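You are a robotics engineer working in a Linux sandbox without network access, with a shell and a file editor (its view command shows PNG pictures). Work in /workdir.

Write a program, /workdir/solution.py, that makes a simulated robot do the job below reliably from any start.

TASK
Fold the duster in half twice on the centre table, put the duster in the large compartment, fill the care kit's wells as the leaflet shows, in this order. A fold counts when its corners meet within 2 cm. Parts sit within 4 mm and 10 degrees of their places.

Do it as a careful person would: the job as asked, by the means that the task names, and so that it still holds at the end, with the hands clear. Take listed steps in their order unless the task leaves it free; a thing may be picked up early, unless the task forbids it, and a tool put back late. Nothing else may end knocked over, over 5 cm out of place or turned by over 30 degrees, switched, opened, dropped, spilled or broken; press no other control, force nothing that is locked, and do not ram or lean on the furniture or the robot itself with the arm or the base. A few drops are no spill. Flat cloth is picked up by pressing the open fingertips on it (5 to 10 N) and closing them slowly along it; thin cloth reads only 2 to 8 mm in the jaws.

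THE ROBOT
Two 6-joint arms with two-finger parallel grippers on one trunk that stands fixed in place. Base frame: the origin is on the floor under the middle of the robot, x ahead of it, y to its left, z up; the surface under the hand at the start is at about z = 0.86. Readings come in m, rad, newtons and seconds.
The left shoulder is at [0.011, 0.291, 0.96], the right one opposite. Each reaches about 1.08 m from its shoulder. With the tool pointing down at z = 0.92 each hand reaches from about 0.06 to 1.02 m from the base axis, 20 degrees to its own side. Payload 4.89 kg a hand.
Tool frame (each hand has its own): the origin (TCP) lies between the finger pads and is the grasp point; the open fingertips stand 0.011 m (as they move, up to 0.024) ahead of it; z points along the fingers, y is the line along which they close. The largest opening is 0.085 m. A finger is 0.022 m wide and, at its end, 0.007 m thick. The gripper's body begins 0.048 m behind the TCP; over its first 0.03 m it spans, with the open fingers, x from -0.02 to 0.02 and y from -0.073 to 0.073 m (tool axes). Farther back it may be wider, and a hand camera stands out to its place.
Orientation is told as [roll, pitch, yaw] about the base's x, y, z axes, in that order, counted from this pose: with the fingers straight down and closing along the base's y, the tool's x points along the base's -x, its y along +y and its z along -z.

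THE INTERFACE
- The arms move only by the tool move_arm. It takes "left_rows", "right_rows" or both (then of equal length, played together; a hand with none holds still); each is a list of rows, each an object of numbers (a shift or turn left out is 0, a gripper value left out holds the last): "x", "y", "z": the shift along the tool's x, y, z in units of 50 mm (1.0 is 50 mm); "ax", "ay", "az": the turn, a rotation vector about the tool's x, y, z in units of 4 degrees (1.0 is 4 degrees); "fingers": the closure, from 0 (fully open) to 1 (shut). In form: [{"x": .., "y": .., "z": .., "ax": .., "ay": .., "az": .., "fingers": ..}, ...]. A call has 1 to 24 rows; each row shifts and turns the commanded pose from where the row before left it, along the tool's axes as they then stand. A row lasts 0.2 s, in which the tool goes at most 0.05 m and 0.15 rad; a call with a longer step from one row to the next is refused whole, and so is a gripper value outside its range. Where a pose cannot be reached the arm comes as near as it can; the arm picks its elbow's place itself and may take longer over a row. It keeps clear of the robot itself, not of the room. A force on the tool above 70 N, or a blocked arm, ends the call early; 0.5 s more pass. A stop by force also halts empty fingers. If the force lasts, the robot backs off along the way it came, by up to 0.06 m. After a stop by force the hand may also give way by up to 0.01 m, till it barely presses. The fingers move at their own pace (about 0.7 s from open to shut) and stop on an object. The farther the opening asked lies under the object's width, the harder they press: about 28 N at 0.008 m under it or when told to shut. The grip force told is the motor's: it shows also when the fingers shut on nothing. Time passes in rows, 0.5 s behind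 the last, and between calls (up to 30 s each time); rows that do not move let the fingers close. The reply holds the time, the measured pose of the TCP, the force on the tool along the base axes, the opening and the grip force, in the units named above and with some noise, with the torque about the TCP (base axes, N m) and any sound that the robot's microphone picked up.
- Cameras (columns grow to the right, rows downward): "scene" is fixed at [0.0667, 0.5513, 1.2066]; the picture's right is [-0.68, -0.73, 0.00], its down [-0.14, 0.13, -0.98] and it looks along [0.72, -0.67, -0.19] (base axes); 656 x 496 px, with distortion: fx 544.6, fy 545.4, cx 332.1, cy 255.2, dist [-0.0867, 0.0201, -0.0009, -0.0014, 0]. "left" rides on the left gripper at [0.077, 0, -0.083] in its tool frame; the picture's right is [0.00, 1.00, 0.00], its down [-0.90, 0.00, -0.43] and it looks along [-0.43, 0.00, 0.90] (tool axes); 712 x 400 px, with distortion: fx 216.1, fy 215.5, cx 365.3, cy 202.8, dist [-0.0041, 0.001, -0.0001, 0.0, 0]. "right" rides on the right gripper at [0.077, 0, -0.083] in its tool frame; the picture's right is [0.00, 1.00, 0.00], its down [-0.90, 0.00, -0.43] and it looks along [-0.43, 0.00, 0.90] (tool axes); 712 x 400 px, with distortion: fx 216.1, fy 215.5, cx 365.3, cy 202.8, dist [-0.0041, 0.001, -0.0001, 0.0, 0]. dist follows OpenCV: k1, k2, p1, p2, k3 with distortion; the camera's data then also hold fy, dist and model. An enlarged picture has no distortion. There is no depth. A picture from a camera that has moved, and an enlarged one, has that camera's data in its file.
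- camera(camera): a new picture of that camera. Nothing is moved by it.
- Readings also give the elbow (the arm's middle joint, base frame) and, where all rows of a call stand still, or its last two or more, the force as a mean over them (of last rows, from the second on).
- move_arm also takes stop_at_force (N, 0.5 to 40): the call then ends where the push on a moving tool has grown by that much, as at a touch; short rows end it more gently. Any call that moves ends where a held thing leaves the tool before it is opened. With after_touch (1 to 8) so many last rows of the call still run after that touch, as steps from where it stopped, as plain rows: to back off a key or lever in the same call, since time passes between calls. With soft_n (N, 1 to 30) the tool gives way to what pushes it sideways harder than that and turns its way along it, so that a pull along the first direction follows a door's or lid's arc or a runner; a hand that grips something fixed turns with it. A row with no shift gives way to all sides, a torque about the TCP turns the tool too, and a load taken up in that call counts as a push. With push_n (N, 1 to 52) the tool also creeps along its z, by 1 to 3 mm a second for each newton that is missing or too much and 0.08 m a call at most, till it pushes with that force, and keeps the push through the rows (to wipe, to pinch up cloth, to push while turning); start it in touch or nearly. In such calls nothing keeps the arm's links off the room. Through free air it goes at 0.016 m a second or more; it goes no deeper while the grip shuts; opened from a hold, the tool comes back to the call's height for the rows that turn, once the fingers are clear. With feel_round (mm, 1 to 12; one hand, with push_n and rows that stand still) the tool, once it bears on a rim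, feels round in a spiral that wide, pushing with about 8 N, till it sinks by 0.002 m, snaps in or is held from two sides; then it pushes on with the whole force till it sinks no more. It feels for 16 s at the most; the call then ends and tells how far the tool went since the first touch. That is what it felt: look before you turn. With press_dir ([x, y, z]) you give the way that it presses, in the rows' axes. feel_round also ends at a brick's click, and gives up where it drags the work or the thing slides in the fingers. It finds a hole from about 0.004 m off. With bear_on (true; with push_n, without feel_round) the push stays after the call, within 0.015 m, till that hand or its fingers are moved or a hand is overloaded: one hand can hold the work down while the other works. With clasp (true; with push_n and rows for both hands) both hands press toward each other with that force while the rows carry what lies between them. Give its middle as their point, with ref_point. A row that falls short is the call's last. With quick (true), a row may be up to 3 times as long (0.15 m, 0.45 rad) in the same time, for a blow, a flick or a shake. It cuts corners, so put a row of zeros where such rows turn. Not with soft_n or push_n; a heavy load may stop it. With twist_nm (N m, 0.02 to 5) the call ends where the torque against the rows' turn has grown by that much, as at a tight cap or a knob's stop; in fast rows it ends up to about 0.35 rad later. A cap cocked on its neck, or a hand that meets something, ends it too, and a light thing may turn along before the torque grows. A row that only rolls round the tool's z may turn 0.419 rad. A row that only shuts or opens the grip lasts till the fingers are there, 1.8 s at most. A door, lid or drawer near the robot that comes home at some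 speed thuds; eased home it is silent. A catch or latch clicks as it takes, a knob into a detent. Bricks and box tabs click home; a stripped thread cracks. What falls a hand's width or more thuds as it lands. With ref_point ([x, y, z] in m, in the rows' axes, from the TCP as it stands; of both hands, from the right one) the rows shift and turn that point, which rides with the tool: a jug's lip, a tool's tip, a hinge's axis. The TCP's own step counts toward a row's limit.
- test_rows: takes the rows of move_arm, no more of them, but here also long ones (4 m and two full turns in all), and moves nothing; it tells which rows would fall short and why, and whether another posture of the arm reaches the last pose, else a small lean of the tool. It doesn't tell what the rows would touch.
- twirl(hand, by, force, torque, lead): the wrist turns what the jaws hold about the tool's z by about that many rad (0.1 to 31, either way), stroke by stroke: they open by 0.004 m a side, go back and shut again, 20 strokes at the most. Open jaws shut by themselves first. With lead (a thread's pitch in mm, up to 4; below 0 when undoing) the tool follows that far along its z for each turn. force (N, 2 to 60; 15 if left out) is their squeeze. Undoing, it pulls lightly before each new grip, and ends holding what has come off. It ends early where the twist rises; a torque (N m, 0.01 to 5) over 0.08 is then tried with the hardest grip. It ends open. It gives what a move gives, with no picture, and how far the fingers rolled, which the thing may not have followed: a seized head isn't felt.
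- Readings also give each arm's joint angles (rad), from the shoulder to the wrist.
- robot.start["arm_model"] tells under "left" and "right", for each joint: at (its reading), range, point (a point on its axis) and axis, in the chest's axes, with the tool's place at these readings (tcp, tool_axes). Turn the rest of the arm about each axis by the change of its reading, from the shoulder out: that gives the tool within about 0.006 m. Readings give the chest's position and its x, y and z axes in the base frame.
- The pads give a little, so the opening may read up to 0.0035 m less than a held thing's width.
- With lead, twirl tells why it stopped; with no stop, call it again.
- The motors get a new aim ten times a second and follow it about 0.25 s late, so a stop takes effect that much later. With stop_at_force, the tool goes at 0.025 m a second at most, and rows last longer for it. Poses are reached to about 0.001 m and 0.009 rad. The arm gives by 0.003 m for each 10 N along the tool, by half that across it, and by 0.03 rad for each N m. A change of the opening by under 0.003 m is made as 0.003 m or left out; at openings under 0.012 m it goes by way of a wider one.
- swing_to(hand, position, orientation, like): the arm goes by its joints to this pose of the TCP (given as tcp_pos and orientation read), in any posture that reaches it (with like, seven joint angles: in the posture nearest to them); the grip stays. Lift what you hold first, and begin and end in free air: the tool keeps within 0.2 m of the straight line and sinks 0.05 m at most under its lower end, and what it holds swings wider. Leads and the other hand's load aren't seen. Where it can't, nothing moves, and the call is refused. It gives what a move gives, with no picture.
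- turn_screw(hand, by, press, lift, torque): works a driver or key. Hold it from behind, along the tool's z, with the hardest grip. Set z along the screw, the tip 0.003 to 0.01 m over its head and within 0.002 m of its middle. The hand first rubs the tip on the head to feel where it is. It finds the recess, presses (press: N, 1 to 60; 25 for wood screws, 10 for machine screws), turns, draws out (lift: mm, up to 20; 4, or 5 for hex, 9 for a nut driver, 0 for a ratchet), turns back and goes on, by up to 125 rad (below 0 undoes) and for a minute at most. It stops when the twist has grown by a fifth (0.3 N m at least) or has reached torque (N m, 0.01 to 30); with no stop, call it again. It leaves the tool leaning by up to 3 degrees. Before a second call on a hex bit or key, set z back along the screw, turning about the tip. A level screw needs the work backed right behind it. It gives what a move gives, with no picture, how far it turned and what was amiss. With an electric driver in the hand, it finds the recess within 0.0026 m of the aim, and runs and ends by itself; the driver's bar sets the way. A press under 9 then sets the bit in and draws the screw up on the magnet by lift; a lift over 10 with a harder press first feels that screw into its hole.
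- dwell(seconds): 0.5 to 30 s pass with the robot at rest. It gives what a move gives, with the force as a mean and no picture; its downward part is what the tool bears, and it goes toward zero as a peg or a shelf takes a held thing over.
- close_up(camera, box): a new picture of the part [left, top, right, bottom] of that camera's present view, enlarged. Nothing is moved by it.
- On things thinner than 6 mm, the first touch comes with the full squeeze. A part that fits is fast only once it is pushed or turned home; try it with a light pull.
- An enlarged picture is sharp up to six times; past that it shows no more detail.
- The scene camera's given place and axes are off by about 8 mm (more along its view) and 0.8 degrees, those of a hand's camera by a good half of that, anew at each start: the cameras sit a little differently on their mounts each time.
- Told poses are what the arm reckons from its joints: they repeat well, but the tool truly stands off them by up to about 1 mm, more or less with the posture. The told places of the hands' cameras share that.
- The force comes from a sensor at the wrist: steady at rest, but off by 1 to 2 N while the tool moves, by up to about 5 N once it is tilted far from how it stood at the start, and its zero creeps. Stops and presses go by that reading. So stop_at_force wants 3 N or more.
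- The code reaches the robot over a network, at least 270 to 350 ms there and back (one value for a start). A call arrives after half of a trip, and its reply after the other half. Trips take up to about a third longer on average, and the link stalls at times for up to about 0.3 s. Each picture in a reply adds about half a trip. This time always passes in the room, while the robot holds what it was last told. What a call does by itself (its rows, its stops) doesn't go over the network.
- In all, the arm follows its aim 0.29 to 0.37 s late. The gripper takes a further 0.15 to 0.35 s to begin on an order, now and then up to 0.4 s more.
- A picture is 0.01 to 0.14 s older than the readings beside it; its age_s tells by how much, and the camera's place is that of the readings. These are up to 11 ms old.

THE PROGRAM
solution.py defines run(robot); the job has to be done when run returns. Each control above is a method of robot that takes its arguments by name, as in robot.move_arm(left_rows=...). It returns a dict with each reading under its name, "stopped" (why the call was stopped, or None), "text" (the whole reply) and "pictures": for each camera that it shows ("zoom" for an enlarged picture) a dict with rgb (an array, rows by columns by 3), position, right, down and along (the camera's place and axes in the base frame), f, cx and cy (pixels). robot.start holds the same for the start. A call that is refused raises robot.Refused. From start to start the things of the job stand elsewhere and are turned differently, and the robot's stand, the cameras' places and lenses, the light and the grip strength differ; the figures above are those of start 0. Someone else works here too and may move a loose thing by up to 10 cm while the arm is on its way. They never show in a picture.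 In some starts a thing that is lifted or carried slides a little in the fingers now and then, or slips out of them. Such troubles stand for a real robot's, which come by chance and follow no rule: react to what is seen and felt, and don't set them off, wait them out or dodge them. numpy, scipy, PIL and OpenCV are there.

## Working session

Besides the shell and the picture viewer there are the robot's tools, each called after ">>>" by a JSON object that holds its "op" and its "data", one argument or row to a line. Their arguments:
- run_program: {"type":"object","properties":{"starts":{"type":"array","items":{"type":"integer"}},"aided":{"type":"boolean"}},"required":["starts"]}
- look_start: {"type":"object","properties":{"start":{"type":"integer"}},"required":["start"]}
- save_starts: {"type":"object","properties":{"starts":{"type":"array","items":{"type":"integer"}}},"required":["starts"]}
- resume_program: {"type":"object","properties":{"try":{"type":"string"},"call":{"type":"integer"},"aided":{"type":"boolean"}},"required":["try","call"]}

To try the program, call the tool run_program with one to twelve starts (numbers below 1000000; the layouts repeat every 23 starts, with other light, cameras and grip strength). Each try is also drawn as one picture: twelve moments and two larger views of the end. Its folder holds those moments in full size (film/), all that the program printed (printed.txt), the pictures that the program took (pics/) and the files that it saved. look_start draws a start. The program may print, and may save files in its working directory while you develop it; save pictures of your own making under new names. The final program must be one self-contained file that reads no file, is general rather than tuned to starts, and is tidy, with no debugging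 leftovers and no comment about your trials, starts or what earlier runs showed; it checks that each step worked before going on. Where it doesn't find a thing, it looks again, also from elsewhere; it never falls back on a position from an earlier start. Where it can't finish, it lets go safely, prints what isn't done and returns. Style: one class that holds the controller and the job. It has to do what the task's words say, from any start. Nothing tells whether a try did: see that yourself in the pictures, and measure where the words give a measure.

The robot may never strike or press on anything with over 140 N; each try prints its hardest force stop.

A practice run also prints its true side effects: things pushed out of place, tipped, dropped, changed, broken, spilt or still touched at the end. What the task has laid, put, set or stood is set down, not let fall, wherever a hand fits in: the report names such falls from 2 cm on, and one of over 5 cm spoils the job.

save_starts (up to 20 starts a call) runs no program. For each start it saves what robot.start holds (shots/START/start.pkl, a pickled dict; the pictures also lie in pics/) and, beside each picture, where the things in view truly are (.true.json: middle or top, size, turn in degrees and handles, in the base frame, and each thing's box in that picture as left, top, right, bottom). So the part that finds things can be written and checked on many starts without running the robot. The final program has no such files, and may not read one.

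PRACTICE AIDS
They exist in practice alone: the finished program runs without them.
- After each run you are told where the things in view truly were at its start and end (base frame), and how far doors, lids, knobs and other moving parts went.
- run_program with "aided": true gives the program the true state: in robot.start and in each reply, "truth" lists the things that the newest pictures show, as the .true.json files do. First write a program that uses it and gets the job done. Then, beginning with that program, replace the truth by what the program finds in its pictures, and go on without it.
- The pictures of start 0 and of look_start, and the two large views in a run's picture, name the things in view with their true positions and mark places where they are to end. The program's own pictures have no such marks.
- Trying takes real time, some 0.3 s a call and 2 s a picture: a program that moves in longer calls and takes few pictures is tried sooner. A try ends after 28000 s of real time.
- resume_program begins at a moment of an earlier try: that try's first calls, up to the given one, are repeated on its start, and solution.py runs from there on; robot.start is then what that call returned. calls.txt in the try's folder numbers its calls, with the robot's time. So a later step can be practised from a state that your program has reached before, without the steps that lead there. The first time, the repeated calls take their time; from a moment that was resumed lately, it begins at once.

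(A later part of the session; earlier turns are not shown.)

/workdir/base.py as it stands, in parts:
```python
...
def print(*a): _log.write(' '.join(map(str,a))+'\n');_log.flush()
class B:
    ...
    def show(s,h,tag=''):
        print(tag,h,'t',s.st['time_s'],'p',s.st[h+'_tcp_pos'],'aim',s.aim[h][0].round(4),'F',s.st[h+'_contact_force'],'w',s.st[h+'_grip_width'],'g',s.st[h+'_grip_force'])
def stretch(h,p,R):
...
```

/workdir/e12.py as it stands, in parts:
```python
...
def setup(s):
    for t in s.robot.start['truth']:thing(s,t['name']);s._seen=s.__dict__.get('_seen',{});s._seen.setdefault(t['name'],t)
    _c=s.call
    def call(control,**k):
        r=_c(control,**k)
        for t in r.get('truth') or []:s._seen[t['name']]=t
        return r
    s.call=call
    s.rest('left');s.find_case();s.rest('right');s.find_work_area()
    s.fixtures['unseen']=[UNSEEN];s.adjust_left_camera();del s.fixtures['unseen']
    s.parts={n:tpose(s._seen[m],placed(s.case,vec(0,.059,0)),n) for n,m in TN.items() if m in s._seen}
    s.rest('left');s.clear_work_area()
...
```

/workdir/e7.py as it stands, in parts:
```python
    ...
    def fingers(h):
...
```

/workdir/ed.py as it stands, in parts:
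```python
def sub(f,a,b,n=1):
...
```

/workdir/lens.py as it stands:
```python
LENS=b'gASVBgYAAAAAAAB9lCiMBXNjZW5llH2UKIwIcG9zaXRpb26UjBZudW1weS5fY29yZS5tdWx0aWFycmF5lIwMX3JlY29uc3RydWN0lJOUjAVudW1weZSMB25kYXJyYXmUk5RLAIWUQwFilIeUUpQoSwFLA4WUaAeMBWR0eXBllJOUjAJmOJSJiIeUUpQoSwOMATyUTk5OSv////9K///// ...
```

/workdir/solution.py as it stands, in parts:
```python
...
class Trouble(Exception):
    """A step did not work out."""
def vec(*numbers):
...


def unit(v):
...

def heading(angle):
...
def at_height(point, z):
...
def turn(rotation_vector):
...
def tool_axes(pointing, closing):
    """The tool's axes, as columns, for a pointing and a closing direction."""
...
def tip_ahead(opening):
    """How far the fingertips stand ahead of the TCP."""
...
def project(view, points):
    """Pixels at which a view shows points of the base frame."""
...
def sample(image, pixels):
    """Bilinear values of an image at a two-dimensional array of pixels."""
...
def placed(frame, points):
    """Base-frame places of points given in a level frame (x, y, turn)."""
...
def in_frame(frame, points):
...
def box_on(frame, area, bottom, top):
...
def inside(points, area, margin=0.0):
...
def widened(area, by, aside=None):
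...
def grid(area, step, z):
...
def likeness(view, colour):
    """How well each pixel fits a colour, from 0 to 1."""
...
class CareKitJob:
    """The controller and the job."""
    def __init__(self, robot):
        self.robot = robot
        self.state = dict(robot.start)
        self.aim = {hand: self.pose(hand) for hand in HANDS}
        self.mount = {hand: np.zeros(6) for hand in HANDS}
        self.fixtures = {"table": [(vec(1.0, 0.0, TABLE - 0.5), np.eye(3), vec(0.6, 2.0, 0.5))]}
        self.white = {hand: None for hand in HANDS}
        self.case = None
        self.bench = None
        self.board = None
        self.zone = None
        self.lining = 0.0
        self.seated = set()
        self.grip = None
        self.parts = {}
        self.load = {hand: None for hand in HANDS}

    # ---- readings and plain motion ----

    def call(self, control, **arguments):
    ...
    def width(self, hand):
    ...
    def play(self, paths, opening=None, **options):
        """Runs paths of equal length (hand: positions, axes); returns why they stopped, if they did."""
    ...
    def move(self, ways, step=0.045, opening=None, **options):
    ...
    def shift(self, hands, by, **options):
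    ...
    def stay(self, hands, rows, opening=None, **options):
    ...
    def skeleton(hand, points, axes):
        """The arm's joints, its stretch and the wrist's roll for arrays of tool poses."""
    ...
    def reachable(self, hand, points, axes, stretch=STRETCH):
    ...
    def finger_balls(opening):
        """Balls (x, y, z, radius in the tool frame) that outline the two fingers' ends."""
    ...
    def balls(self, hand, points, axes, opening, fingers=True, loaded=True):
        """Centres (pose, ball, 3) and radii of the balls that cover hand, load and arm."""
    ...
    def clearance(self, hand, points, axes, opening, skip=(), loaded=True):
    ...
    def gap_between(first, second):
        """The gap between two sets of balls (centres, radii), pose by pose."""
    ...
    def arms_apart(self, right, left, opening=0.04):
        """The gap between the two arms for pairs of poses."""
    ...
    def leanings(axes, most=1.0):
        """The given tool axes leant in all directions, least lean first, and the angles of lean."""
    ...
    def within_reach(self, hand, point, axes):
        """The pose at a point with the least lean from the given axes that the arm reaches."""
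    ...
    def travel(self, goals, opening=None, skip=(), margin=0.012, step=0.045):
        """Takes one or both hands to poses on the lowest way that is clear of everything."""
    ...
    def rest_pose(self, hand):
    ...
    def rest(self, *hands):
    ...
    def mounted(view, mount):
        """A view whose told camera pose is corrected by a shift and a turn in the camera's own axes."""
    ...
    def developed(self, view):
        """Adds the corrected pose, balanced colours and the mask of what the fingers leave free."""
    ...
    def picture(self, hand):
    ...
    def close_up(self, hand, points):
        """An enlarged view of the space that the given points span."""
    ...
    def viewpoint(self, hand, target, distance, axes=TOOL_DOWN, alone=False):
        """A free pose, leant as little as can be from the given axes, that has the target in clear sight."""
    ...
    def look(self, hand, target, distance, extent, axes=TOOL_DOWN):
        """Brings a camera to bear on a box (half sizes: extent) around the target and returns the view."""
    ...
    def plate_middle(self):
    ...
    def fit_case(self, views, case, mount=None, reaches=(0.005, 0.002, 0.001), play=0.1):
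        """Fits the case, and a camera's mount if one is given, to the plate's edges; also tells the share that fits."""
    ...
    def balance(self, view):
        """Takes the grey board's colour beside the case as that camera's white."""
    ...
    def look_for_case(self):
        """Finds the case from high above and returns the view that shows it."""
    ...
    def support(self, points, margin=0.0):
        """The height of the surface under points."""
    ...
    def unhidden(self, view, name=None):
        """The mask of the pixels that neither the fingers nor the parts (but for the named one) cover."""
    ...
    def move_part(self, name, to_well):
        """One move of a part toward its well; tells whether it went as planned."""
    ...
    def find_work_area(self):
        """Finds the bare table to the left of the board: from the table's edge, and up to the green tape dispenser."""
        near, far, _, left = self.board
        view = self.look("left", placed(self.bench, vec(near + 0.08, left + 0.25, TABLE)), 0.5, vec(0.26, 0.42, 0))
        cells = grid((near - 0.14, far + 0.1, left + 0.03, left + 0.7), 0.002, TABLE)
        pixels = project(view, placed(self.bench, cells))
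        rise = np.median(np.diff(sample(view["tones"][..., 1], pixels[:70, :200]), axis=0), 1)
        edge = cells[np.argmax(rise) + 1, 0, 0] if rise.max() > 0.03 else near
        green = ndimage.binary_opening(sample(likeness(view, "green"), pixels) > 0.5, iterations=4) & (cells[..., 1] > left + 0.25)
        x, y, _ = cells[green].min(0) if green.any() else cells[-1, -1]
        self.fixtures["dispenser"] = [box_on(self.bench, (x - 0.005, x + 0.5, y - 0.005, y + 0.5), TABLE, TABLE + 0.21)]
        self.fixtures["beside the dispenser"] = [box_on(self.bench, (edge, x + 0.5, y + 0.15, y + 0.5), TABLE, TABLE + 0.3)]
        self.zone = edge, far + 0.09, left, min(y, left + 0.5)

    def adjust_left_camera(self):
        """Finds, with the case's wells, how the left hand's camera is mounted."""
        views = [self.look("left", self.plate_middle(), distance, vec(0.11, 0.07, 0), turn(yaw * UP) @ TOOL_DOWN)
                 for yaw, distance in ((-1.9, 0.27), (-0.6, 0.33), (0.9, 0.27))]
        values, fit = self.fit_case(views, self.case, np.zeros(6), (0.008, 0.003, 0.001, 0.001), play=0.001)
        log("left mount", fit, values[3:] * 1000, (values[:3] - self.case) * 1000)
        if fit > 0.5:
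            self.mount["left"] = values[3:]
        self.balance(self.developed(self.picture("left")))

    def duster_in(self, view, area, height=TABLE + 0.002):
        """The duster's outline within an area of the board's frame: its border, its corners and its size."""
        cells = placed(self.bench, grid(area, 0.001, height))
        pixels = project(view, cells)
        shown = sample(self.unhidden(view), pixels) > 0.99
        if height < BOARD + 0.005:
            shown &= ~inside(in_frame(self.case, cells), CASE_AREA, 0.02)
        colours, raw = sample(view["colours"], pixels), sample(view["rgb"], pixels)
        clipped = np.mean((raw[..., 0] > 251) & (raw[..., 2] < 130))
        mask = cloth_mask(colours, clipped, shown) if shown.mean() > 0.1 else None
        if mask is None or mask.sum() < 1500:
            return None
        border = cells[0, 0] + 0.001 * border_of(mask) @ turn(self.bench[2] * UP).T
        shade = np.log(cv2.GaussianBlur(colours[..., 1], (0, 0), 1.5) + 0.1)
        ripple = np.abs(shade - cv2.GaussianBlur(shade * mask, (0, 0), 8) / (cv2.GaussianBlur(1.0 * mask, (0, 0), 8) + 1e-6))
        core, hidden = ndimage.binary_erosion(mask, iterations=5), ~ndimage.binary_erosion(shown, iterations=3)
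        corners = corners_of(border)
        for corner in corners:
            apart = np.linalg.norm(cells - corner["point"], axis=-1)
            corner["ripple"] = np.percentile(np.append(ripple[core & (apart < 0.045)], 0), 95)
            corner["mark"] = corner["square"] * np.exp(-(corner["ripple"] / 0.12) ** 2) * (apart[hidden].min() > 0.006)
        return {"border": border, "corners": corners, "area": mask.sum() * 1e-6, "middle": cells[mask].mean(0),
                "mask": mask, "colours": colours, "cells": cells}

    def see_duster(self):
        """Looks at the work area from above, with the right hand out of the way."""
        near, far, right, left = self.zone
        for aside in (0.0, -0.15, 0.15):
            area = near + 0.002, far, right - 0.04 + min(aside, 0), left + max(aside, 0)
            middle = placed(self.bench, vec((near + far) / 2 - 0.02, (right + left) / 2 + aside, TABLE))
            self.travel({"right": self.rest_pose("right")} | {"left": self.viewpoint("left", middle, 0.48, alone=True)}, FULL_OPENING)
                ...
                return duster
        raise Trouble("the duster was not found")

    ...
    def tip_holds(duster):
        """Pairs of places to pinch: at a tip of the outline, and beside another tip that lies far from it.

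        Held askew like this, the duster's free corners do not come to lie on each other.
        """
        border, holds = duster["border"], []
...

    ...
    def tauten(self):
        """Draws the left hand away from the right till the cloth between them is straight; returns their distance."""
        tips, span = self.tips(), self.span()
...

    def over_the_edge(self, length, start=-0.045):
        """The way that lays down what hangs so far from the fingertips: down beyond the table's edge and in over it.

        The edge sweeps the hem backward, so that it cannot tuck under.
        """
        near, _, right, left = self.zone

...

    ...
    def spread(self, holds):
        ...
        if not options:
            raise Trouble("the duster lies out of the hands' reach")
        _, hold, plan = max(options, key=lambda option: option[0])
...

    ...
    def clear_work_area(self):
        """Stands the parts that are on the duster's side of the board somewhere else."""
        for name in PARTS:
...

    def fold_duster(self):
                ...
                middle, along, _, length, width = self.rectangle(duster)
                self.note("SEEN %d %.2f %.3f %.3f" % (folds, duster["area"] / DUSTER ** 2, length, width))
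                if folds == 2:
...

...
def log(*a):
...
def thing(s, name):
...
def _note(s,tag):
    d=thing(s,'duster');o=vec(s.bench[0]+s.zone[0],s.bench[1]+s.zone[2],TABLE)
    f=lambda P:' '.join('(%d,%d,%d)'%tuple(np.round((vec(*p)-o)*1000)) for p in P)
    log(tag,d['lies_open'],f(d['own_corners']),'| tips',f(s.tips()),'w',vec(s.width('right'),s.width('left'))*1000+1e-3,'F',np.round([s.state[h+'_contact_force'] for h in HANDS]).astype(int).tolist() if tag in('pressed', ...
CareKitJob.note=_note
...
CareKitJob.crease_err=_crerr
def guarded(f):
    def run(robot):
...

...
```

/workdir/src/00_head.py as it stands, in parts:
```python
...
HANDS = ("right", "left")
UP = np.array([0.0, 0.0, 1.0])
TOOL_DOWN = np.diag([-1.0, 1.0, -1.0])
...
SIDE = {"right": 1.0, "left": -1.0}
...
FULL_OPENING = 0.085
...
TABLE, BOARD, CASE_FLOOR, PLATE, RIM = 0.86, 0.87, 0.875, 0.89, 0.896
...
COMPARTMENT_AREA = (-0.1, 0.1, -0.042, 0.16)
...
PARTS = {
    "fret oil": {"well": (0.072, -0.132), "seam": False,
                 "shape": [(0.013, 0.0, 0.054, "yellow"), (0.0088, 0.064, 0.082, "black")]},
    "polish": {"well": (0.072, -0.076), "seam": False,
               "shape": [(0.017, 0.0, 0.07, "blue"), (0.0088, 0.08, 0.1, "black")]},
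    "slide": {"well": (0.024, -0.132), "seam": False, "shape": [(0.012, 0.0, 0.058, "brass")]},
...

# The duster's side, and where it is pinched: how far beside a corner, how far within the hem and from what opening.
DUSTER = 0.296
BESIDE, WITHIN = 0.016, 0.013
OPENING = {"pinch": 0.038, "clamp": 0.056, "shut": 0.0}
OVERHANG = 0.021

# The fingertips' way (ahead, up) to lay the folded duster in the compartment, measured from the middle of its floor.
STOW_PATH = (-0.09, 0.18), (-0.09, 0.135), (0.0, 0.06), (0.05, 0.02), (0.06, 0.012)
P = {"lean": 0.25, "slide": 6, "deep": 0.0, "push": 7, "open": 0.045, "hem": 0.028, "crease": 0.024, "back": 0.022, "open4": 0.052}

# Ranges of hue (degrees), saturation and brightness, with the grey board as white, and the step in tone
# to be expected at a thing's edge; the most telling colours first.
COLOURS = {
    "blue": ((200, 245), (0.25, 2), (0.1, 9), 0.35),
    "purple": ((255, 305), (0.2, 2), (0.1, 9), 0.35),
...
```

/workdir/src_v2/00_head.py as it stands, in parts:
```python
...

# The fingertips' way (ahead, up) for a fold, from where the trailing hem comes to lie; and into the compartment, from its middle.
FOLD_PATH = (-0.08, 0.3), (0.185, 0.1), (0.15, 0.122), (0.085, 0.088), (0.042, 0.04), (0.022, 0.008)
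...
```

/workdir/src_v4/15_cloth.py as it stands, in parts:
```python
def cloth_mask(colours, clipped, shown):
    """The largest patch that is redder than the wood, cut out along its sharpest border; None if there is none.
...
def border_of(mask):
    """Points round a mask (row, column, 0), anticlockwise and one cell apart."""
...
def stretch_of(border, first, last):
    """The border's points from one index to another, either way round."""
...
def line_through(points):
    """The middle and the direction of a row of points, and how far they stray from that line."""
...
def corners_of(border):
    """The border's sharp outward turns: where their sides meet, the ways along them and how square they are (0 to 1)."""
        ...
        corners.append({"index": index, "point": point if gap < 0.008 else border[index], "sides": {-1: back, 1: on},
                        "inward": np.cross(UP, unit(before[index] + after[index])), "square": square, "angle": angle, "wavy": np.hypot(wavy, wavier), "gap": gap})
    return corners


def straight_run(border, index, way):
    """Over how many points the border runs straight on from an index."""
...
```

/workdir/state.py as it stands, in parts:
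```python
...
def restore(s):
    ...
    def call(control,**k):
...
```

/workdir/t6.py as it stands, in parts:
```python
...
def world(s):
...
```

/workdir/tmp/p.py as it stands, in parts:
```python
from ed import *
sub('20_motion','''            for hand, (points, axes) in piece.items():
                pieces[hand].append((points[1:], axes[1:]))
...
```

View /workdir/v/a.png

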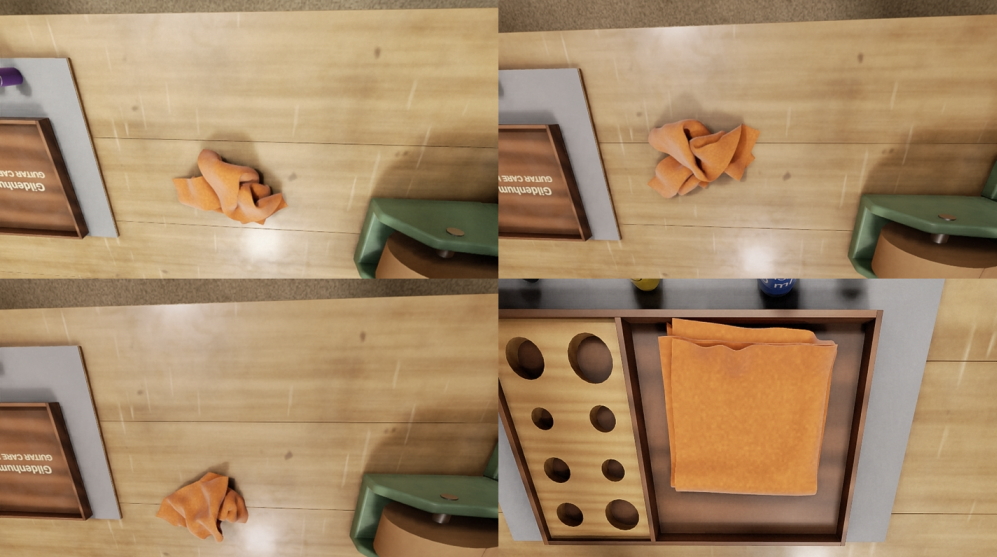

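```bash
cd /workdir && cat > src/50_duster.py <<'E'

    # ---- seeing the duster ----

    def find_work_area(self):
        """Finds the bare table to the left of the board: from the table's edge, and up to the green tape dispenser."""
        near, far, _, left = self.board
        view = self.look("left", placed(self.bench, vec(near + 0.08, left + 0.25, TABLE)), 0.5, vec(0.26, 0.42, 0))
        cells = grid((near - 0.14, far + 0.1, left + 0.03, left + 0.7), 0.002, TABLE)
        pixels = project(view, placed(self.bench, cells))
        rise = np.median(np.diff(sample(view["tones"][..., 1], pixels[:70, :200]), axis=0), 1)
        edge = cells[np.argmax(rise) + 1, 0, 0] if rise.max() > 0.03 else near - 0.045
        green = ndimage.binary_opening(sample(likeness(view, "green"), pixels) > 0.5, iterations=4) & (cells[..., 1] > left + 0.25)
        x, y, _ = cells[green].min(0) if green.any() else cells[-1, -1]
        self.fixtures["dispenser"] = [box_on(self.bench, (x - 0.005, x + 0.5, y - 0.005, y + 0.5), TABLE, TABLE + 0.21)]
        self.fixtures["beside the dispenser"] = [box_on(self.bench, (edge, x + 0.5, y + 0.15, y + 0.5), TABLE, TABLE + 0.3)]
        self.zone = edge, far + 0.09, left, min(y, left + 0.5)

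    def adjust_left_camera(self):
        """Finds, with the case's wells, how the left hand's camera is mounted."""
        views = [self.look("left", self.plate_middle(), distance, vec(0.11, 0.07, 0), turn(yaw * UP) @ TOOL_DOWN)
                 for yaw, distance in ((-1.9, 0.27), (-0.6, 0.33), (0.9, 0.27))]
        values, fit = self.fit_case(views, self.case, np.zeros(6), (0.008, 0.003, 0.001, 0.001), play=0.001)
        log("left mount", fit, values[3:] * 1000, (values[:3] - self.case) * 1000)
        if fit > 0.5:
            self.mount["left"] = values[3:]
        self.balance(self.developed(self.picture("left")))

    def measure_edge(self):
        """Measures the table's near edge from close by and from over the table, where its front face does not show."""
        view = self.look("left", self.on_table(0.07, 0.17, 0), 0.3, vec(0.11, 0.18, 0))
        cells = grid((self.zone[0] - 0.025, self.zone[0] + 0.025, self.zone[2] + 0.02, self.zone[2] + 0.33), 0.0005, TABLE)
        tones = sample(view["tones"], project(view, placed(self.bench, cells)))
        step = ndimage.gaussian_filter1d(np.median(np.linalg.norm(tones[4:] - tones[:-4], axis=-1), 1), 2)
        self.zone = cells[2 + np.argmax(step), 0, 0], *self.zone[1:]
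        self.fixtures["table"] = [box_on(self.bench, (self.zone[0], 1.0, -2.0, 2.0), 0.0, TABLE)]

    def on_table(self, ahead, aside, up):
        """A place told from the work area's near right corner."""
        return placed(self.bench, vec(self.zone[0] + ahead, self.zone[2] + aside, TABLE + up))

    def off_corner(self, points):
        """How far places lie from the work area's near right corner: ahead, aside and up."""
        return in_frame(self.bench, points) - vec(self.zone[0], self.zone[2], TABLE)

    def duster_in(self, view, area, height=TABLE + 0.003):
        """The duster's outline within an area of the board's frame: its border, its corners and its size."""
        cells = placed(self.bench, grid(area, 0.001, height))
        pixels = project(view, cells)
        shown = sample(self.unhidden(view), pixels) > 0.99
        colours, raw = sample(view["colours"], pixels), sample(view["rgb"], pixels)
        clipped = np.mean((raw[..., 0] > 251) & (raw[..., 2] < 130))
        mask = cloth_mask(colours, clipped, shown) if shown.mean() > 0.1 else None
        if mask is None or mask.sum() < 1500:
            return None
        border = cells[0, 0] + 0.001 * border_of(mask) @ turn(self.bench[2] * UP).T
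        shade = np.log(cv2.GaussianBlur(colours[..., 1], (0, 0), 1.5) + 0.1)
        ripple = np.abs(shade - cv2.GaussianBlur(shade * mask, (0, 0), 8) / (cv2.GaussianBlur(1.0 * mask, (0, 0), 8) + 1e-6))
        depth, hidden = ndimage.distance_transform_edt(mask), ~ndimage.binary_erosion(shown, iterations=3)
        corners = corners_of(border)
        for corner in corners:
            apart = np.linalg.norm(cells - corner["point"], axis=-1)
            rough = np.percentile(np.append(ripple[(depth > 5) & (apart < 0.045)], 0), 95)
            corner["mark"] = corner["square"] * np.exp(-(rough / 0.12) ** 2) * (apart[hidden].min() > 0.006)
        return {"border": border, "corners": corners, "area": mask.sum() * 1e-6, "whole": np.sum(mask & hidden) < 100,
                "inner": cells[depth > min(25, 0.7 * depth.max())], "mask": mask, "colours": colours, "cells": cells}

    def see_duster(self):
        """Looks at the work area from above, and farther round if the duster is not there."""
        near, far, right, left = self.zone
        for aside in (0.0, -0.25, 0.2):
            area = near - 0.05, far + 0.3 * abs(aside), right - 0.04 + aside, left + aside
            pose = self.viewpoint("left", self.on_table(0.18, 0.2 + aside, 0), 0.48, alone=True)
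            self.travel({"right": self.rest_pose("right"), "left": pose}, FULL_OPENING)
            self.call("dwell", seconds=0.5)
            duster = self.duster_in(self.close_up("left", placed(self.bench, grid(area, 0.01, TABLE))), area)
            if duster:
                return {**duster, "whole": duster["whole"] and aside == 0}
        raise Trouble("the duster was not found")

    @staticmethod
    def edge_holds(duster):
        """Pairs of places to pinch on one hem, at a corner and as far from it as the hem can be followed.

        Where it runs on to a second corner, its ends are told too, from right to left as seen from outside.
        """
        border, holds = duster["border"], []
        for corner, way in itertools.product(duster["corners"] if duster["area"] > 0.33 * DUSTER ** 2 else [], (-1, 1)):
            count, end = straight_run(border, corner["index"], way), None
            for other in duster["corners"]:
                steps = way * (other["index"] - corner["index"]) % len(border)
                apart = np.linalg.norm(other["point"] - corner["point"])
                if other["mark"] > 0.3 and 0.9 * DUSTER < 0.001 * steps < 1.1 * DUSTER and 0.75 * DUSTER < apart < 1.06 * DUSTER:
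                    count, end = steps, other
            if count > 115 and corner["mark"] > 0.1:
                hem = stretch_of(border, corner["index"], corner["index"] + way * count)
                within = WITHIN + P["deep"] * bool(end)
                first = corner["point"] + BESIDE * corner["sides"][way] + within * corner["sides"][-way]
                last = (end["point"] + BESIDE * end["sides"][-way] + within * end["sides"][way] if end
                        else hem[-28] + within * way * np.cross(UP, unit(hem[-1] - hem[0])))
                holds.append({"points": np.array([first, last]), "slack": False, "length": DUSTER - within - 0.015,
                              "worth": 0.001 * count * (corner["mark"] + (end["mark"] if end else 0.0)) ** 0.5,
                              "ends": np.array([corner["point"], end["point"]])[::-way] if end else None})
        return holds

    @staticmethod
    def tip_holds(duster):
        """Pairs of places to pinch: at a tip of the outline, and beside another tip that lies far from it.

        Held askew like this, the duster's free corners do not come to lie on each other.
        """
        border, holds = duster["border"], []
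        for (tip, other), way in itertools.product(itertools.permutations(duster["corners"], 2), (-1, 1)):
            index = other["index"] + 85 * way
            middle, along, wavy = line_through(stretch_of(border, index - 15, index + 15))
            points = np.array([tip["point"] + 0.024 * tip["inward"], middle + 0.012 * np.cross(UP, along)])
            span = min(np.linalg.norm(tip["point"] - other["point"]), 0.25, np.linalg.norm(points[1] - points[0]) + 0.08)
            holds.append({"points": points, "slack": True, "length": 0.27,
                          "worth": 0.15 * span * (1 + 0.4 * tip["mark"] + 0.2 * other["mark"] - min(100 * wavy, 0.3))})
        return holds

    def side_to_hold(self, duster, folds):
        """The ends of the side to take a duster by that was folded so often; None if it does not lie fit for that."""
        left = heading(self.bench[2] + np.pi / 2)
        if folds == 0:
            sides = [hold["ends"] for hold in self.edge_holds(duster) if hold["ends"] is not None and duster["area"] > 0.66 * DUSTER ** 2]
        else:
            box = rectangle_round(duster["border"])
            sides = np.stack([box, np.roll(box, 1, 0)], 1)
            sizes = np.sort(np.linalg.norm(sides[:2, 1] - sides[:2, 0], axis=1))
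            log("sizes", sizes * 1000)
            if np.abs(sizes - vec(DUSTER / 2, DUSTER / folds) - 0.002).max() > P["misfit"]:
                return None
            left = turn(-0.3 * (folds == 1) * UP) @ left
        for ends in sorted(sides, key=lambda ends: -unit(ends[1] - ends[0]) @ left):
            ends, flaw = measured_side(duster["border"], ends)
            short = DUSTER / (2 if folds else 1) - np.linalg.norm(ends[1] - ends[0])
            log("side", folds, flaw * 1000, short * 1000, self.side_err(ends))
            if abs(short) < 0.016 and flaw < (0.02 if folds else 0.009) and unit(ends[1] - ends[0]) @ left > -0.3:
                return ends
        return None

    def trailing_side(self, ahead):
        """The ends of the side that trails so far from the table's edge, each seen from the hand on its side, and its flaw."""
        aside = self.off_corner(self.tips())[:, 1] + vec(-INSET, INSET)
        ends, borders = np.array([self.on_table(ahead, y, 0.003) for y in aside]), []
        for hand, end in zip(HANDS, ends):
            x, y, _ = in_frame(self.bench, end)
            area = x - 0.07, x + 0.095, y - 0.085 + 0.01 * SIDE[hand], y + 0.085 + 0.01 * SIDE[hand]
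            patch = self.duster_in(self.close_up(hand, placed(self.bench, grid(area, 0.005, TABLE))), area)
            if patch is None:
                return ends, np.inf
            borders.append(patch["border"][inside(in_frame(self.bench, patch["border"]), area, -0.004)])
        return measured_side(np.vstack(borders), ends)

    def lies_stowed(self):
        """Whether the duster is seen lying in the compartment, still folded."""
        self.rest("left")
        middle = placed(self.case, vec(0, (COMPARTMENT_AREA[2] + COMPARTMENT_AREA[3]) / 2, CASE_FLOOR))
        view = self.look("right", middle, 0.36, vec(0.15, 0.15, 0))
        x, y, _ = in_frame(self.bench, middle)
        duster = self.duster_in(view, widened((x, x, y, y), 0.15), CASE_FLOOR + 0.008)
        if duster is None:
            return False
        box = rectangle_round(duster["border"])
        sizes = np.linalg.norm(box[1:3] - box[:2], axis=1)
        log("stowed sizes", sizes * 1000, duster["area"] / DUSTER ** 2)
        return (np.abs(sizes - DUSTER / 2 - 0.002).max() < P["misfit"]
                and inside(in_frame(self.case, duster["border"]), COMPARTMENT_AREA, 0.005).all())

    # ---- planning for two hands on the duster ----

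    def leant_options(self, hand, tip, wanted, grip):
        """Poses near wanted axes that put the fingertips at a place, their balls, and the cost of those in reach and clear.

        For a pinch they lean only about their closing direction, so that both touch, and the corners that touch are aimed.
        """
        if grip == "shut":
            (axes, lean), twist = self.leanings(wanted, 0.8), 0.0
        else:
            leans, twists, pivot = ((np.arange(-14, 15) * 0.05, np.arange(-2, 3) * 0.3, wanted[:, 1]) if grip == "pinch"
                                    else (np.arange(-1, 5) * 0.07, np.arange(-2, 3) * 0.1, np.cross(UP, unit(at_height(wanted[:, 2], 0)))))
            lean, twist = np.reshape(np.meshgrid(leans, twists), (2, -1))
            axes = turn(np.outer(twist, UP)) @ turn(np.outer(lean, pivot)) @ wanted
        opening = PINCH_OPENING * (grip == "pinch")
        points = tip - tip_ahead(opening) * axes[..., 2]
        if grip == "pinch":
            points += 0.009 * np.clip(6 * axes[:, 2, :1], -1, 1) * axes[..., 0]
        if grip != "clamp":
            points[:, 2] = tip[2] - (axes[:, 2] @ self.finger_balls(opening)[:, :3].T).min(1)
        centres, radii = self.balls(hand, points, axes, opening, fingers=False)
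        good = self.reachable(hand, points, axes) & ((self.distance(centres) - radii).min(-1) > 0.01)
        if grip == "clamp":
            good &= self.reachable(hand, points - 0.02 * heading(self.bench[2]), axes)
        return {"points": points, "axes": axes, "centres": centres.astype(np.float32), "radii": radii.astype(np.float32),
                "cost": np.where(good, lean ** 2 + twist ** 2, np.inf)}

    def both(self, tips, lean, facing, grip="shut", before=None, limit=1.5):
        """The best poses for the hands at two tips, leant about their line and with the cameras along it, and the cost.

        Poses that point like those before are preferred.
        """
        line = unit(at_height(tips[1] - tips[0], 0))
        options = [self.leant_options(hand, tip, turn(-lean * line) @ tool_axes(-UP, np.cross(way * line, UP)), grip)
                   for hand, tip, way in zip(HANDS, tips, facing)]
        cost = np.add.outer(*[option["cost"] + (0.3 * np.sum((option["axes"][..., 2] - before[hand][1][:, 2]) ** 2, -1) if before else 0)
                              for hand, option in zip(HANDS, options)])
        order = np.argsort(cost, axis=None)[:np.sum(cost < limit)]
        for chunk in filter(len, np.split(order, range(10, len(order), 200))):
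            pairs = np.unravel_index(chunk, cost.shape)
            apart = self.gap_between(*[(option["centres"][picks], option["radii"]) for option, picks in zip(options, pairs)]) > 0.016
            if apart.any():
                best = tuple(picks[np.argmax(apart)] for picks in pairs)
                return {hand: (option["points"][pick], option["axes"][pick]) for hand, option, pick in zip(HANDS, options, best)}, cost[best]
        return None, np.inf

    def course_cost(self, stations, facing, grip, limit):
        """The cost of gripping at the first station and going through the others without a wrist unwinding."""
        total, before = 0.0, None
        for index, (tips, lean) in enumerate(stations):
            weight = 1 / (len(stations) - 1) if index else 3.0
            poses, cost = self.both(tips, lean, facing, "shut" if index else grip, limit=min((limit - total) / weight, 1.0))
            total += weight * cost
            if poses is None:
                return np.inf
            rolls = vec(*[self.skeleton(hand, poses[hand][0][None], poses[hand][1][None])["roll"][0] for hand in HANDS])
            if index and np.abs(rolls - before).max() > np.pi:
                return np.inf
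            before = rolls
        return total

    def best_course(self, points, courses, grip):
        """Shares two places to grip out to the hands, and picks the cameras' facing and one of the courses; None if none will do.

        A course has a cost, and a way that gives its stations (the fingertips and their lean) for the span between them.
        """
        best, span = None, np.linalg.norm(points[1] - points[0])
        grips = [(points, 0.0), (points[::-1], 0.0)] if grip == "pinch" else [(points, CLAMP_LEAN)]
        for (shared, lean), (extra, way) in itertools.product(grips, courses):
            stations = way(span)
            extra += 0.1 * (1 - unit(shared[1] - shared[0]) @ unit(np.diff(stations[-1][0], axis=0)[0]))
            for facing in ((1, -1), (-1, -1), (1, 1), (-1, 1))[::1 if span > 0.17 else -1]:
                limit = best["cost"] if best else np.inf
                cost = extra + self.course_cost([(shared, lean), stations[0], *stations[-2:]], facing, grip, limit - extra)
                if cost < limit:
                    best = {"cost": cost, "poses": self.both(shared, lean, facing, grip)[0], "way": way, "facing": facing}
        return best

    def over_the_edge(self, length):
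        """The way that lays down what hangs so far from the fingertips: down beyond the table's edge and in over it.

        The edge sweeps the hem backward, so that it cannot tuck under.
        """
        def way(span):
            aside = np.clip((self.zone[3] - self.zone[2] - span) / 2, 0.045, MARGIN + INSET)
            return [(np.array([self.on_table(ahead, y, up) for y in (aside, aside + span)]), 0.0)
                    for ahead, up in ((-0.045, length + 0.05), (-0.045, 0.025 + 0.25 * length), (0.05, 0.04),
                                      (length + 0.01, 0.028), (length + 0.03, 0.013))]
        return way

    def stowing_courses(self):
        """Ways to bring the hanging duster over the compartment and lay it down there, best with the hands backing."""
        near, far, right, left = COMPARTMENT_AREA
        for angle, side, aside in itertools.product(np.radians([90, 0, 180]), (-1, 1), (0.0, 0.012)):
            line = heading(angle)
            away = side * np.cross(line, UP)
            middle = vec((near + far) / 2 - aside * abs(line[0]), (right + left) / 2 + aside * abs(line[1]), CASE_FLOOR)

            def way(span, middle=middle, away=away, line=line, side=side):
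                path = [(middle + vec(-0.04, 0.22, STOW_PATH[0][1]), 0.0)] + [(middle + s * away + h * UP, lean) for s, h, lean in STOW_PATH]
                return [(placed(self.case, point + np.outer([-0.5, 0.5], span * line)), -side * lean) for point, lean in path]
            yield 10 * aside + 0.3 * (side > 0), way

    # ---- handling the duster ----

    def tips(self):
        return np.array([point + tip_ahead(0) * axes[:, 2] for point, axes in map(self.pose, HANDS)])

    def span(self):
        return np.linalg.norm(np.diff(self.tips(), axis=0))

    def holding(self):
        """The hands that have cloth between their shut fingers."""
        return [hand for hand in HANDS if 0.0014 < self.width(hand) < 0.02 and self.state[hand + "_grip_force"] > 5]

    def lead(self, plan, stations, step):
        """Takes the hands that hold the duster through stations; their line turns without shrinking."""
        ways, now = [self.aim], self.tips()
        for tips, lean in stations:
            first, last = now[1] - now[0], tips[1] - tips[0]
            angle = np.arctan2(np.cross(first, last)[2], first @ last)
            count = int(max(abs(angle) / 0.25, np.linalg.norm(tips - now, axis=1).max() / 0.12)) + 1
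            for share in np.arange(1, count + 1) / count:
                line = (1 - share) * turn(share * angle * UP) @ first + share * turn((share - 1) * angle * UP) @ last
                middle = (1 - share) * now.mean(0) + share * tips.mean(0)
                poses = self.both(middle + np.outer([-0.5, 0.5], line), lean, plan["facing"], before=ways[-1])[0]
                ways += [poses] if poses else []
            now = tips
        if poses is None:
            raise Trouble("the hands cannot take the duster there")
        stop = self.move(ways[1:], step, 0.0)
        if stop or len(self.holding()) < 2:
            raise Trouble("the duster slipped, or the arms were stopped")

    def lift(self, plan, height):
        self.lead(plan, [(at_height(self.tips().T, [TABLE + height] * 2).T, 0.0)], 0.025)

    def pinch(self, poses):
        """Presses the open fingertips on the cloth, closes them slowly and lifts a little."""
        self.travel({hand: self.within_reach(hand, point + 0.06 * UP, axes) for hand, (point, axes) in poses.items()}, PINCH_OPENING)
        if self.move([{hand: (point - back * axes[:, 2], axes) for hand, (point, axes) in poses.items()} for back in (0.025, 0.008)], 0.02):
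            raise Trouble("the fingers did not get down to the duster")
        self.stay(poses, 5, push_n=7)
        if self.stay(poses, 7, np.linspace(PINCH_OPENING, 0, 8)[1:], push_n=7):
            self.stay(poses, 3, 0.0)
        self.shift(poses, 0.02 * UP, step=0.007, opening=0.0)
        self.note("pinched")

    def release(self, hands):
        self.stay(hands, 4, np.linspace(0.012, 0.03, 4))
        self.move([{hand: self.within_reach(hand, self.aim[hand][0] + 0.07 * UP, self.aim[hand][1]) for hand in hands}], 0.02)

    @staticmethod
    def jaws(poses, opening, by=0.0):
        """Poses for an opening that leave the lower fingertip where it is in the given shut poses, or so far from there."""
        return {hand: (point + by + (tip_ahead(0) - tip_ahead(opening)) * axes[:, 2] + np.sign(axes[2, 1]) * opening / 2 * axes[:, 1], axes)
                for hand, (point, axes) in poses.items()}

    def clamp(self, ends, courses):
        """Takes the side that juts over the table's edge by its faces: a finger rises under each end and the other shuts on it.

        Returns the plan for going on, or None if a hand has missed.
        """
        aside = self.off_corner(ends)[:, 1] + vec(INSET, -INSET)
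        plan = self.best_course(np.array([self.on_table(-0.004, y, 0.002) for y in aside]), courses, "clamp")
        if plan is None:
            raise Trouble("the hands cannot take the duster at the table's edge")
        log("CLAMP", plan["cost"], plan["facing"], vec(*[np.arccos(-plan["poses"][h][1][2, 2]) for h in HANDS]))
        back, down = -0.03 * heading(self.bench[2]), -0.021 * UP
        self.travel(self.jaws(plan["poses"], CLAMP_OPENING, back - down), CLAMP_OPENING)
        if self.move([self.jaws(plan["poses"], CLAMP_OPENING, by) for by in (back + down, down, 0.0)], 0.008):
            raise Trouble("the fingers did not get under the duster")
        self.note("under")
        openings = np.append(np.linspace(CLAMP_OPENING, 0, 8)[1:], [0.0, 0.0])
        rows = [self.jaws(plan["poses"], opening) for opening in openings]
        self.play({hand: tuple(map(np.array, zip(*[row[hand] for row in rows]))) for hand in HANDS}, openings)
        self.note("clamped")
        if len(self.holding()) == 2:
            return plan
        self.unclamp(HANDS)
        return None

    def unclamp(self, hands):
        """Lifts the upper fingers off the cloth and draws the lower ones out from under it."""
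        poses = {hand: self.aim[hand] for hand in hands}
        self.move([self.jaws(poses, opening) for opening in (0.007, 0.014, 0.014, 0.014)], opening=0.014)
        drawn = {hand: (point - 0.035 * axes[:, 2], axes) for hand, (point, axes) in self.aim.items() if hand in hands}
        self.move([drawn], 0.006)
        self.move([{hand: self.within_reach(hand, point + 0.04 * UP, axes) for hand, (point, axes) in drawn.items()}], 0.02)

    def let_down(self):
        """Draws the hands back. If they still hold the duster, one of them lays it in the work area first."""
        self.aim = {hand: self.pose(hand) for hand in HANDS}
        keeper = self.holding()[-1:]
        for hand in HANDS:
            if hand not in keeper:
                self.unclamp([hand])
                self.rest(hand)
        for hand in keeper:
            axes = tool_axes(-UP, self.aim[hand][1][:, 1])
            rise = self.within_reach(hand, at_height(self.aim[hand][0], TABLE + 0.36), axes)
            self.move([{hand: self.within_reach(hand, at_height(rise[0], max(self.aim[hand][0][2], TABLE + 0.1)), axes)}], 0.03)
            self.travel({hand: self.within_reach(hand, self.on_table(0.08, 0.17, 0.36), axes)}, step=0.03)
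            self.move([{hand: self.within_reach(hand, self.on_table(0.28, 0.17, 0.05), axes)}], 0.025)
            self.release([hand])

    def fetch(self, duster):
        """Pinches the duster with one hand, wherever it lies, and lays it in the work area."""
        self.rest(*HANDS)
        places = duster["inner"][self.off_corner(duster["inner"])[:, 0] > 0.025]
        for place in self.dice.permutation(places)[:20]:
            tip = at_height(place, self.support(place) + 0.006)
            for hand, angle in itertools.product(HANDS[::-1], np.arange(4) * np.pi / 2):
                option = self.leant_options(hand, tip, turn(angle * UP) @ TOOL_DOWN, "pinch")
                best = np.argmin(option["cost"])
                if option["cost"][best] < 0.3 and self.distance(tip + 0.02 * UP) > 0.025:
                    log("FETCH", hand, self.off_corner(tip))
                    self.pinch({hand: (option["points"][best], option["axes"][best])})
                    return self.let_down()
        raise Trouble("the duster lies out of the hands' reach")

    def tauten(self):
        """Draws the left hand away from the right till the cloth between them is straight; returns their distance."""
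        tips, span = self.tips(), self.span()
        if span < 0.365 and self.shift(["left"], (0.37 - span) * unit(tips[1] - tips[0]), step=0.004, stop_at_force=3):
            return self.span() - 0.012
        return self.span()

    def spread(self, duster):
        """Lifts the duster by the best hold that the hands can take and that has not failed, and drags it out over the table."""
        options = []
        for hold in sorted(self.edge_holds(duster) + self.tip_holds(duster), key=lambda hold: -hold["worth"]):
            if options and hold["worth"] < max(option[0] for option in options):
                break
            tried = any(np.linalg.norm(hold["points"] - point, axis=1).min() < 0.015 for point in self.failed)
            if not tried and self.off_corner(hold["points"]).min(0)[:2].min() > 0.015:
                plan = self.best_course(hold["points"], [(0.0, self.over_the_edge(hold["length"]))], "pinch")
                options += [(hold["worth"] / (1 + 0.4 * plan["cost"]), hold, plan)] if plan else []
        if not options:
            self.failed = []
            return self.fetch(duster)
        _, hold, plan = max(options, key=lambda option: option[0])
        log("SPREAD", "tips" if hold["slack"] else "edge", hold.get("ends") is not None, hold["worth"], plan["cost"], plan["facing"], self.cloth_err(hold["points"]), P["deep"])
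        self.failed += list(hold["points"])
        self.pinch(plan["poses"])
        self.lift(plan, 0.2)
        self.lead(plan, plan["way"](self.span())[:1], 0.03)
        self.lead(plan, plan["way"](self.tauten() if hold["slack"] else self.span())[1:], 0.018)
        self.release(HANDS)
        self.failed = []

    def juts_out(self, ends):
        """Whether a side of the duster lies ready to be clamped."""
        ahead, aside, _ = self.off_corner(ends).T
        return np.abs(ahead + OVERHANG).max() < 0.006 and abs(aside[0] - MARGIN) < 0.025

    def slide(self, duster, ends, folds):
        """Presses the left hand's open fingertips on the flat duster, and turns and shifts it till a side juts over the edge."""
        along = unit(ends[1] - ends[0])
        inward = np.cross(along, UP)
        angle = -np.arctan2(*in_frame(vec(0, 0, self.bench[2]), inward)[1::-1])
        spot, line = (ends.mean(0) + DUSTER / 2 * inward, inward) if folds == 1 else (ends.mean(0) + 0.07 * inward, along)
        shares = np.linspace(0, 1, int(abs(angle) / 0.06) + 2)
        border, start = self.off_corner(duster["border"]), self.off_corner(spot)
        reach = np.array([((border - start) @ turn(share * angle * UP).T).min(0) for share in shares])
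        goal = vec(-OVERHANG - SLIDE_LAG, MARGIN, 0) - turn(angle * UP) @ (self.off_corner(ends[0]) - start)
        near = max(border[:, 0].min(), 0.005) if abs(angle) > 0.3 else border[:, 0].min()
        corners = np.column_stack([0 * shares + near, np.interp(shares, [0, 1], [border[:, 1].min(), goal[1] + reach[-1, 1]]), 0 * shares])
        points = np.array([self.on_table(x, y, 0.009 + tip_ahead(FULL_OPENING)) for x, y, _ in (start, *(corners - reach), goal)])
        turns = turn(np.outer(np.concatenate([[0], shares, [1]]), angle * UP))
        axes = min((turns @ tool_axes(-UP, way * line) for way in (1, -1)),
                   key=lambda axes: np.abs(np.unwrap(self.skeleton("left", points, axes)["roll"])).max())
        if not self.reachable("left", points, axes).all() or self.clearance("left", points + 0.01 * UP, axes, FULL_OPENING).min() < 0.005:
            return self.spread(duster)
        log("SLIDE", folds, angle, (goal - start)[:2] * 1000)
        self.travel({"left": (points[0] + 0.035 * UP, axes[0])}, FULL_OPENING)
        self.move([{"left": (points[0], axes[0])}], 0.02)
        self.stay(["left"], 5, push_n=6)
        points[:, 2] = self.aim["left"][0][2]
        self.move([{"left": pose} for pose in zip(points[1:], axes[1:])], 0.01, push_n=6)
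        self.shift(["left"], 0.04 * UP, step=0.02)

    def fold(self, ends):
        """Clamps a side, drags the duster out behind it, and brings it back onto the trailing side; tells whether it did."""
        flaps = -0.004 - self.off_corner(ends)[:, 0] + P["land"]
        length = DUSTER - flaps.mean()
        plan = self.clamp(ends, [(0.0, self.over_the_edge(length))])
        if plan is None:
            return False
        span = self.span() - 0.001
        stations = plan["way"](span)
        self.lift(plan, 0.17)
        self.lead(plan, stations[:1], 0.03)
        self.lead(plan, stations[1:-1], 0.018)
        self.note("out")
        upper = DUSTER / 2 - flaps.mean()
        self.lead(plan, [(stations[-2][0] - back * upper * heading(self.bench[2]) + (up * upper - 0.028) * UP, 0.0)
                         for back, up in ((0.4, 0.62), (0.95, P["apex"]))], 0.018)
        trailing, flaw = self.trailing_side(0.02)
        short = np.linalg.norm(ends[1] - ends[0]) - np.linalg.norm(trailing[1] - trailing[0])
        ahead = self.off_corner(trailing)[:, 0]
        self.note("apex")
        log("trailing", flaw * 1000, short * 1000, ahead * 1000, self.side_err(trailing))
        if flaw > (0.009 if span > 0.2 else 0.016) or abs(short) > 0.02 or np.abs(ahead - 0.02).max() > 0.025:
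            self.lead(plan, stations[-2:], 0.018)
            self.release(HANDS)
            return False
        along = unit(trailing[1] - trailing[0])
        inward = np.cross(along, UP)
        landing = at_height(trailing.mean(0), TABLE) + np.outer([-0.5, 0.5], span * along) + np.outer(flaps, inward)
        arc = [(0.57, 0.8 * P["arc"], 0.3), (0.38, 0.63 * P["arc"], 0.5), (0.16, 0.34 * P["arc"], 0.7), (0.0, 0.06, P["lean"])]
        self.lead(plan, [(landing + upper * (back * inward + up * UP), lean) for back, up, lean in arc], 0.012)
        self.note("down")
        self.unclamp(HANDS)
        self.note("free")
        log("FOLDED", P)
        return True

    def stow(self, ends):
        """Clamps the folded duster's open side and lays the duster in the compartment; tells whether the hands had it."""
        self.rest("left")
        self.look_for_case()
        plan = self.clamp(ends, list(self.stowing_courses()))
        if plan is None:
            return False
        stations = plan["way"](self.span() - 0.001)
        log("STOW", unit(at_height(stations[-1][0][0] - stations[1][0][0], 0)), stations[-1][1])
        self.lift(plan, 0.1)
        self.lead(plan, stations[:2], 0.025)
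        self.note("hang")
        self.lead(plan, stations[2:], 0.012)
        self.note("down")
        log("leans", vec(*[np.arccos(-self.aim[h][1][2, 2]) for h in HANDS]))
        self.unclamp(HANDS)
        self.note("STOWED")
        return True

    def clear_work_area(self):
        """Stands the parts that are on the duster's side of the board somewhere else."""
        for name in PARTS:
            for _ in range(4):
                if name in self.parts and in_frame(self.bench, self.middle(name))[1] > self.board[3] - 0.065:
                    self.move_part(name, False)

    def fold_and_stow(self):
        """Spreads the duster out, folds it twice and stows it, each step after a new look; tells whether that is done."""
        folds = 0
        for _ in range(45):
            try:
                duster = self.see_duster()
                self.note("SEEN %d %.2f" % (folds, duster["area"] / DUSTER ** 2))
                ends = self.side_to_hold(duster, folds) if duster["whole"] else None
                if ends is None:
                    folds = 0
                    (self.spread if duster["whole"] else self.fetch)(duster)
                elif not self.juts_out(ends):
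                    self.slide(duster, ends, folds)
                elif folds < 2:
                    folds += self.fold(ends)
                elif self.stow(ends):
                    if self.lies_stowed():
                        return True
                    folds = 0
            except Trouble as trouble:
                log("TROUBLE", trouble)
                self.let_down()
        return False
E
cat >> src/15_cloth.py <<'E'


def rectangle_round(border):
    """The corners of the smallest rectangle round a border, anticlockwise."""
    corners = cv2.boxPoints(cv2.minAreaRect(np.float32(1000 * border[:, :2]))) / 1000
    corners = np.column_stack([corners, np.full(4, border[0, 2])])
    return corners[np.argsort(np.arctan2(*(corners - corners.mean(0)).T[1::-1]))]


def measured_side(border, ends):
    """Moves the rough ends of a side to where its line meets those of the sides next to it; also tells its worst flaw."""
    ends = np.array(ends)
    for _ in range(4):
        along = unit(ends[1] - ends[0])
        inward, flaws = np.cross(along, UP), []
        for end, way in zip(ends, (along, -along)):
            s, t = (border - end) @ way, (border - end) @ inward
            hem, side = t[(s > 0.018) & (s < 0.05) & (np.abs(t) < 0.04)], s[(t > 0.018) & (t < 0.055) & (np.abs(s) < 0.04)]
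            if min(len(hem), len(side)) < 8:
                return ends, np.inf
            end += np.median(hem) * inward + np.median(side) * way
            flaws += [np.linalg.norm(border - end, axis=1).min(), 2 * hem.std(), 2 * side.std()]
    return ends, max(flaws)
E
cat > tmp/a.py <<'E'
from ed import *
import re
f='/workdir/src/00_head.py';s=open(f).read();a=s.index("# The duster's side");b=s.index('# Ranges of hue')
s=s[:a]+'''# The duster's side, and where it is pinched: how far beside a corner, how far within the hem and from what opening.
DUSTER = 0.293
BESIDE, WITHIN, PINCH_OPENING = 0.016, 0.013, 0.038

# To be clamped, a side juts over the table's edge and keeps a margin from the board; the fingers take it inset from its ends.
OVERHANG, MARGIN, INSET = 0.02, 0.045, 0.014
CLAMP_OPENING, CLAMP_LEAN = 0.056, 0.93
SLIDE_LAG = 0.003

# The fingertips' way (ahead, up, lean) to lay the folded duster in the compartment, from the middle of its floor.
STOW_PATH = (-0.085, 0.185, 0.0), (-0.085, 0.14, 0.0), (-0.005, 0.07, 0.3), (0.035, 0.028, 0.6), (0.047, 0.012, 0.6)
P = {"deep": 0.0, "land": 0.0085, "apex": 0.95, "arc": 1.0, "lean": 0.8, "misfit": 0.02}

'''+s[b:];open(f,'w').write(s)
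sub('20_motion','''        self.load = {hand: None for hand in HANDS}
''','''        self.load = {hand: None for hand in HANDS}
        self.failed = []
        self.dice = np.random.default_rng(0)
''')
sub('15_cloth',''', "angle": angle, "wavy": np.hypot(wavy, wavier), "gap": gap}''','}')
sub('dbg','''def guarded(f):''','''def _serr(s,ends):
    C=np.array(thing(s,'duster')['own_corners']);o=[]
    for e in ends:o.append(np.round((C[np.linalg.norm((C-e)[:,:2],axis=1)<.03]-at_height(e,TABLE))*1000).astype(int).tolist())
    return 'true-seen '+str(o).replace(' ','')
CareKitJob.side_err=_serr
def guarded(f):''')
sub('dbg',"o=vec(s.bench[0]+s.zone[0],s.bench[1]+s.zone[2],TABLE)","o=0")
sub('dbg',"np.round((vec(*p)-o)*1000)","np.round(s.off_corner(vec(*p))*1000)")
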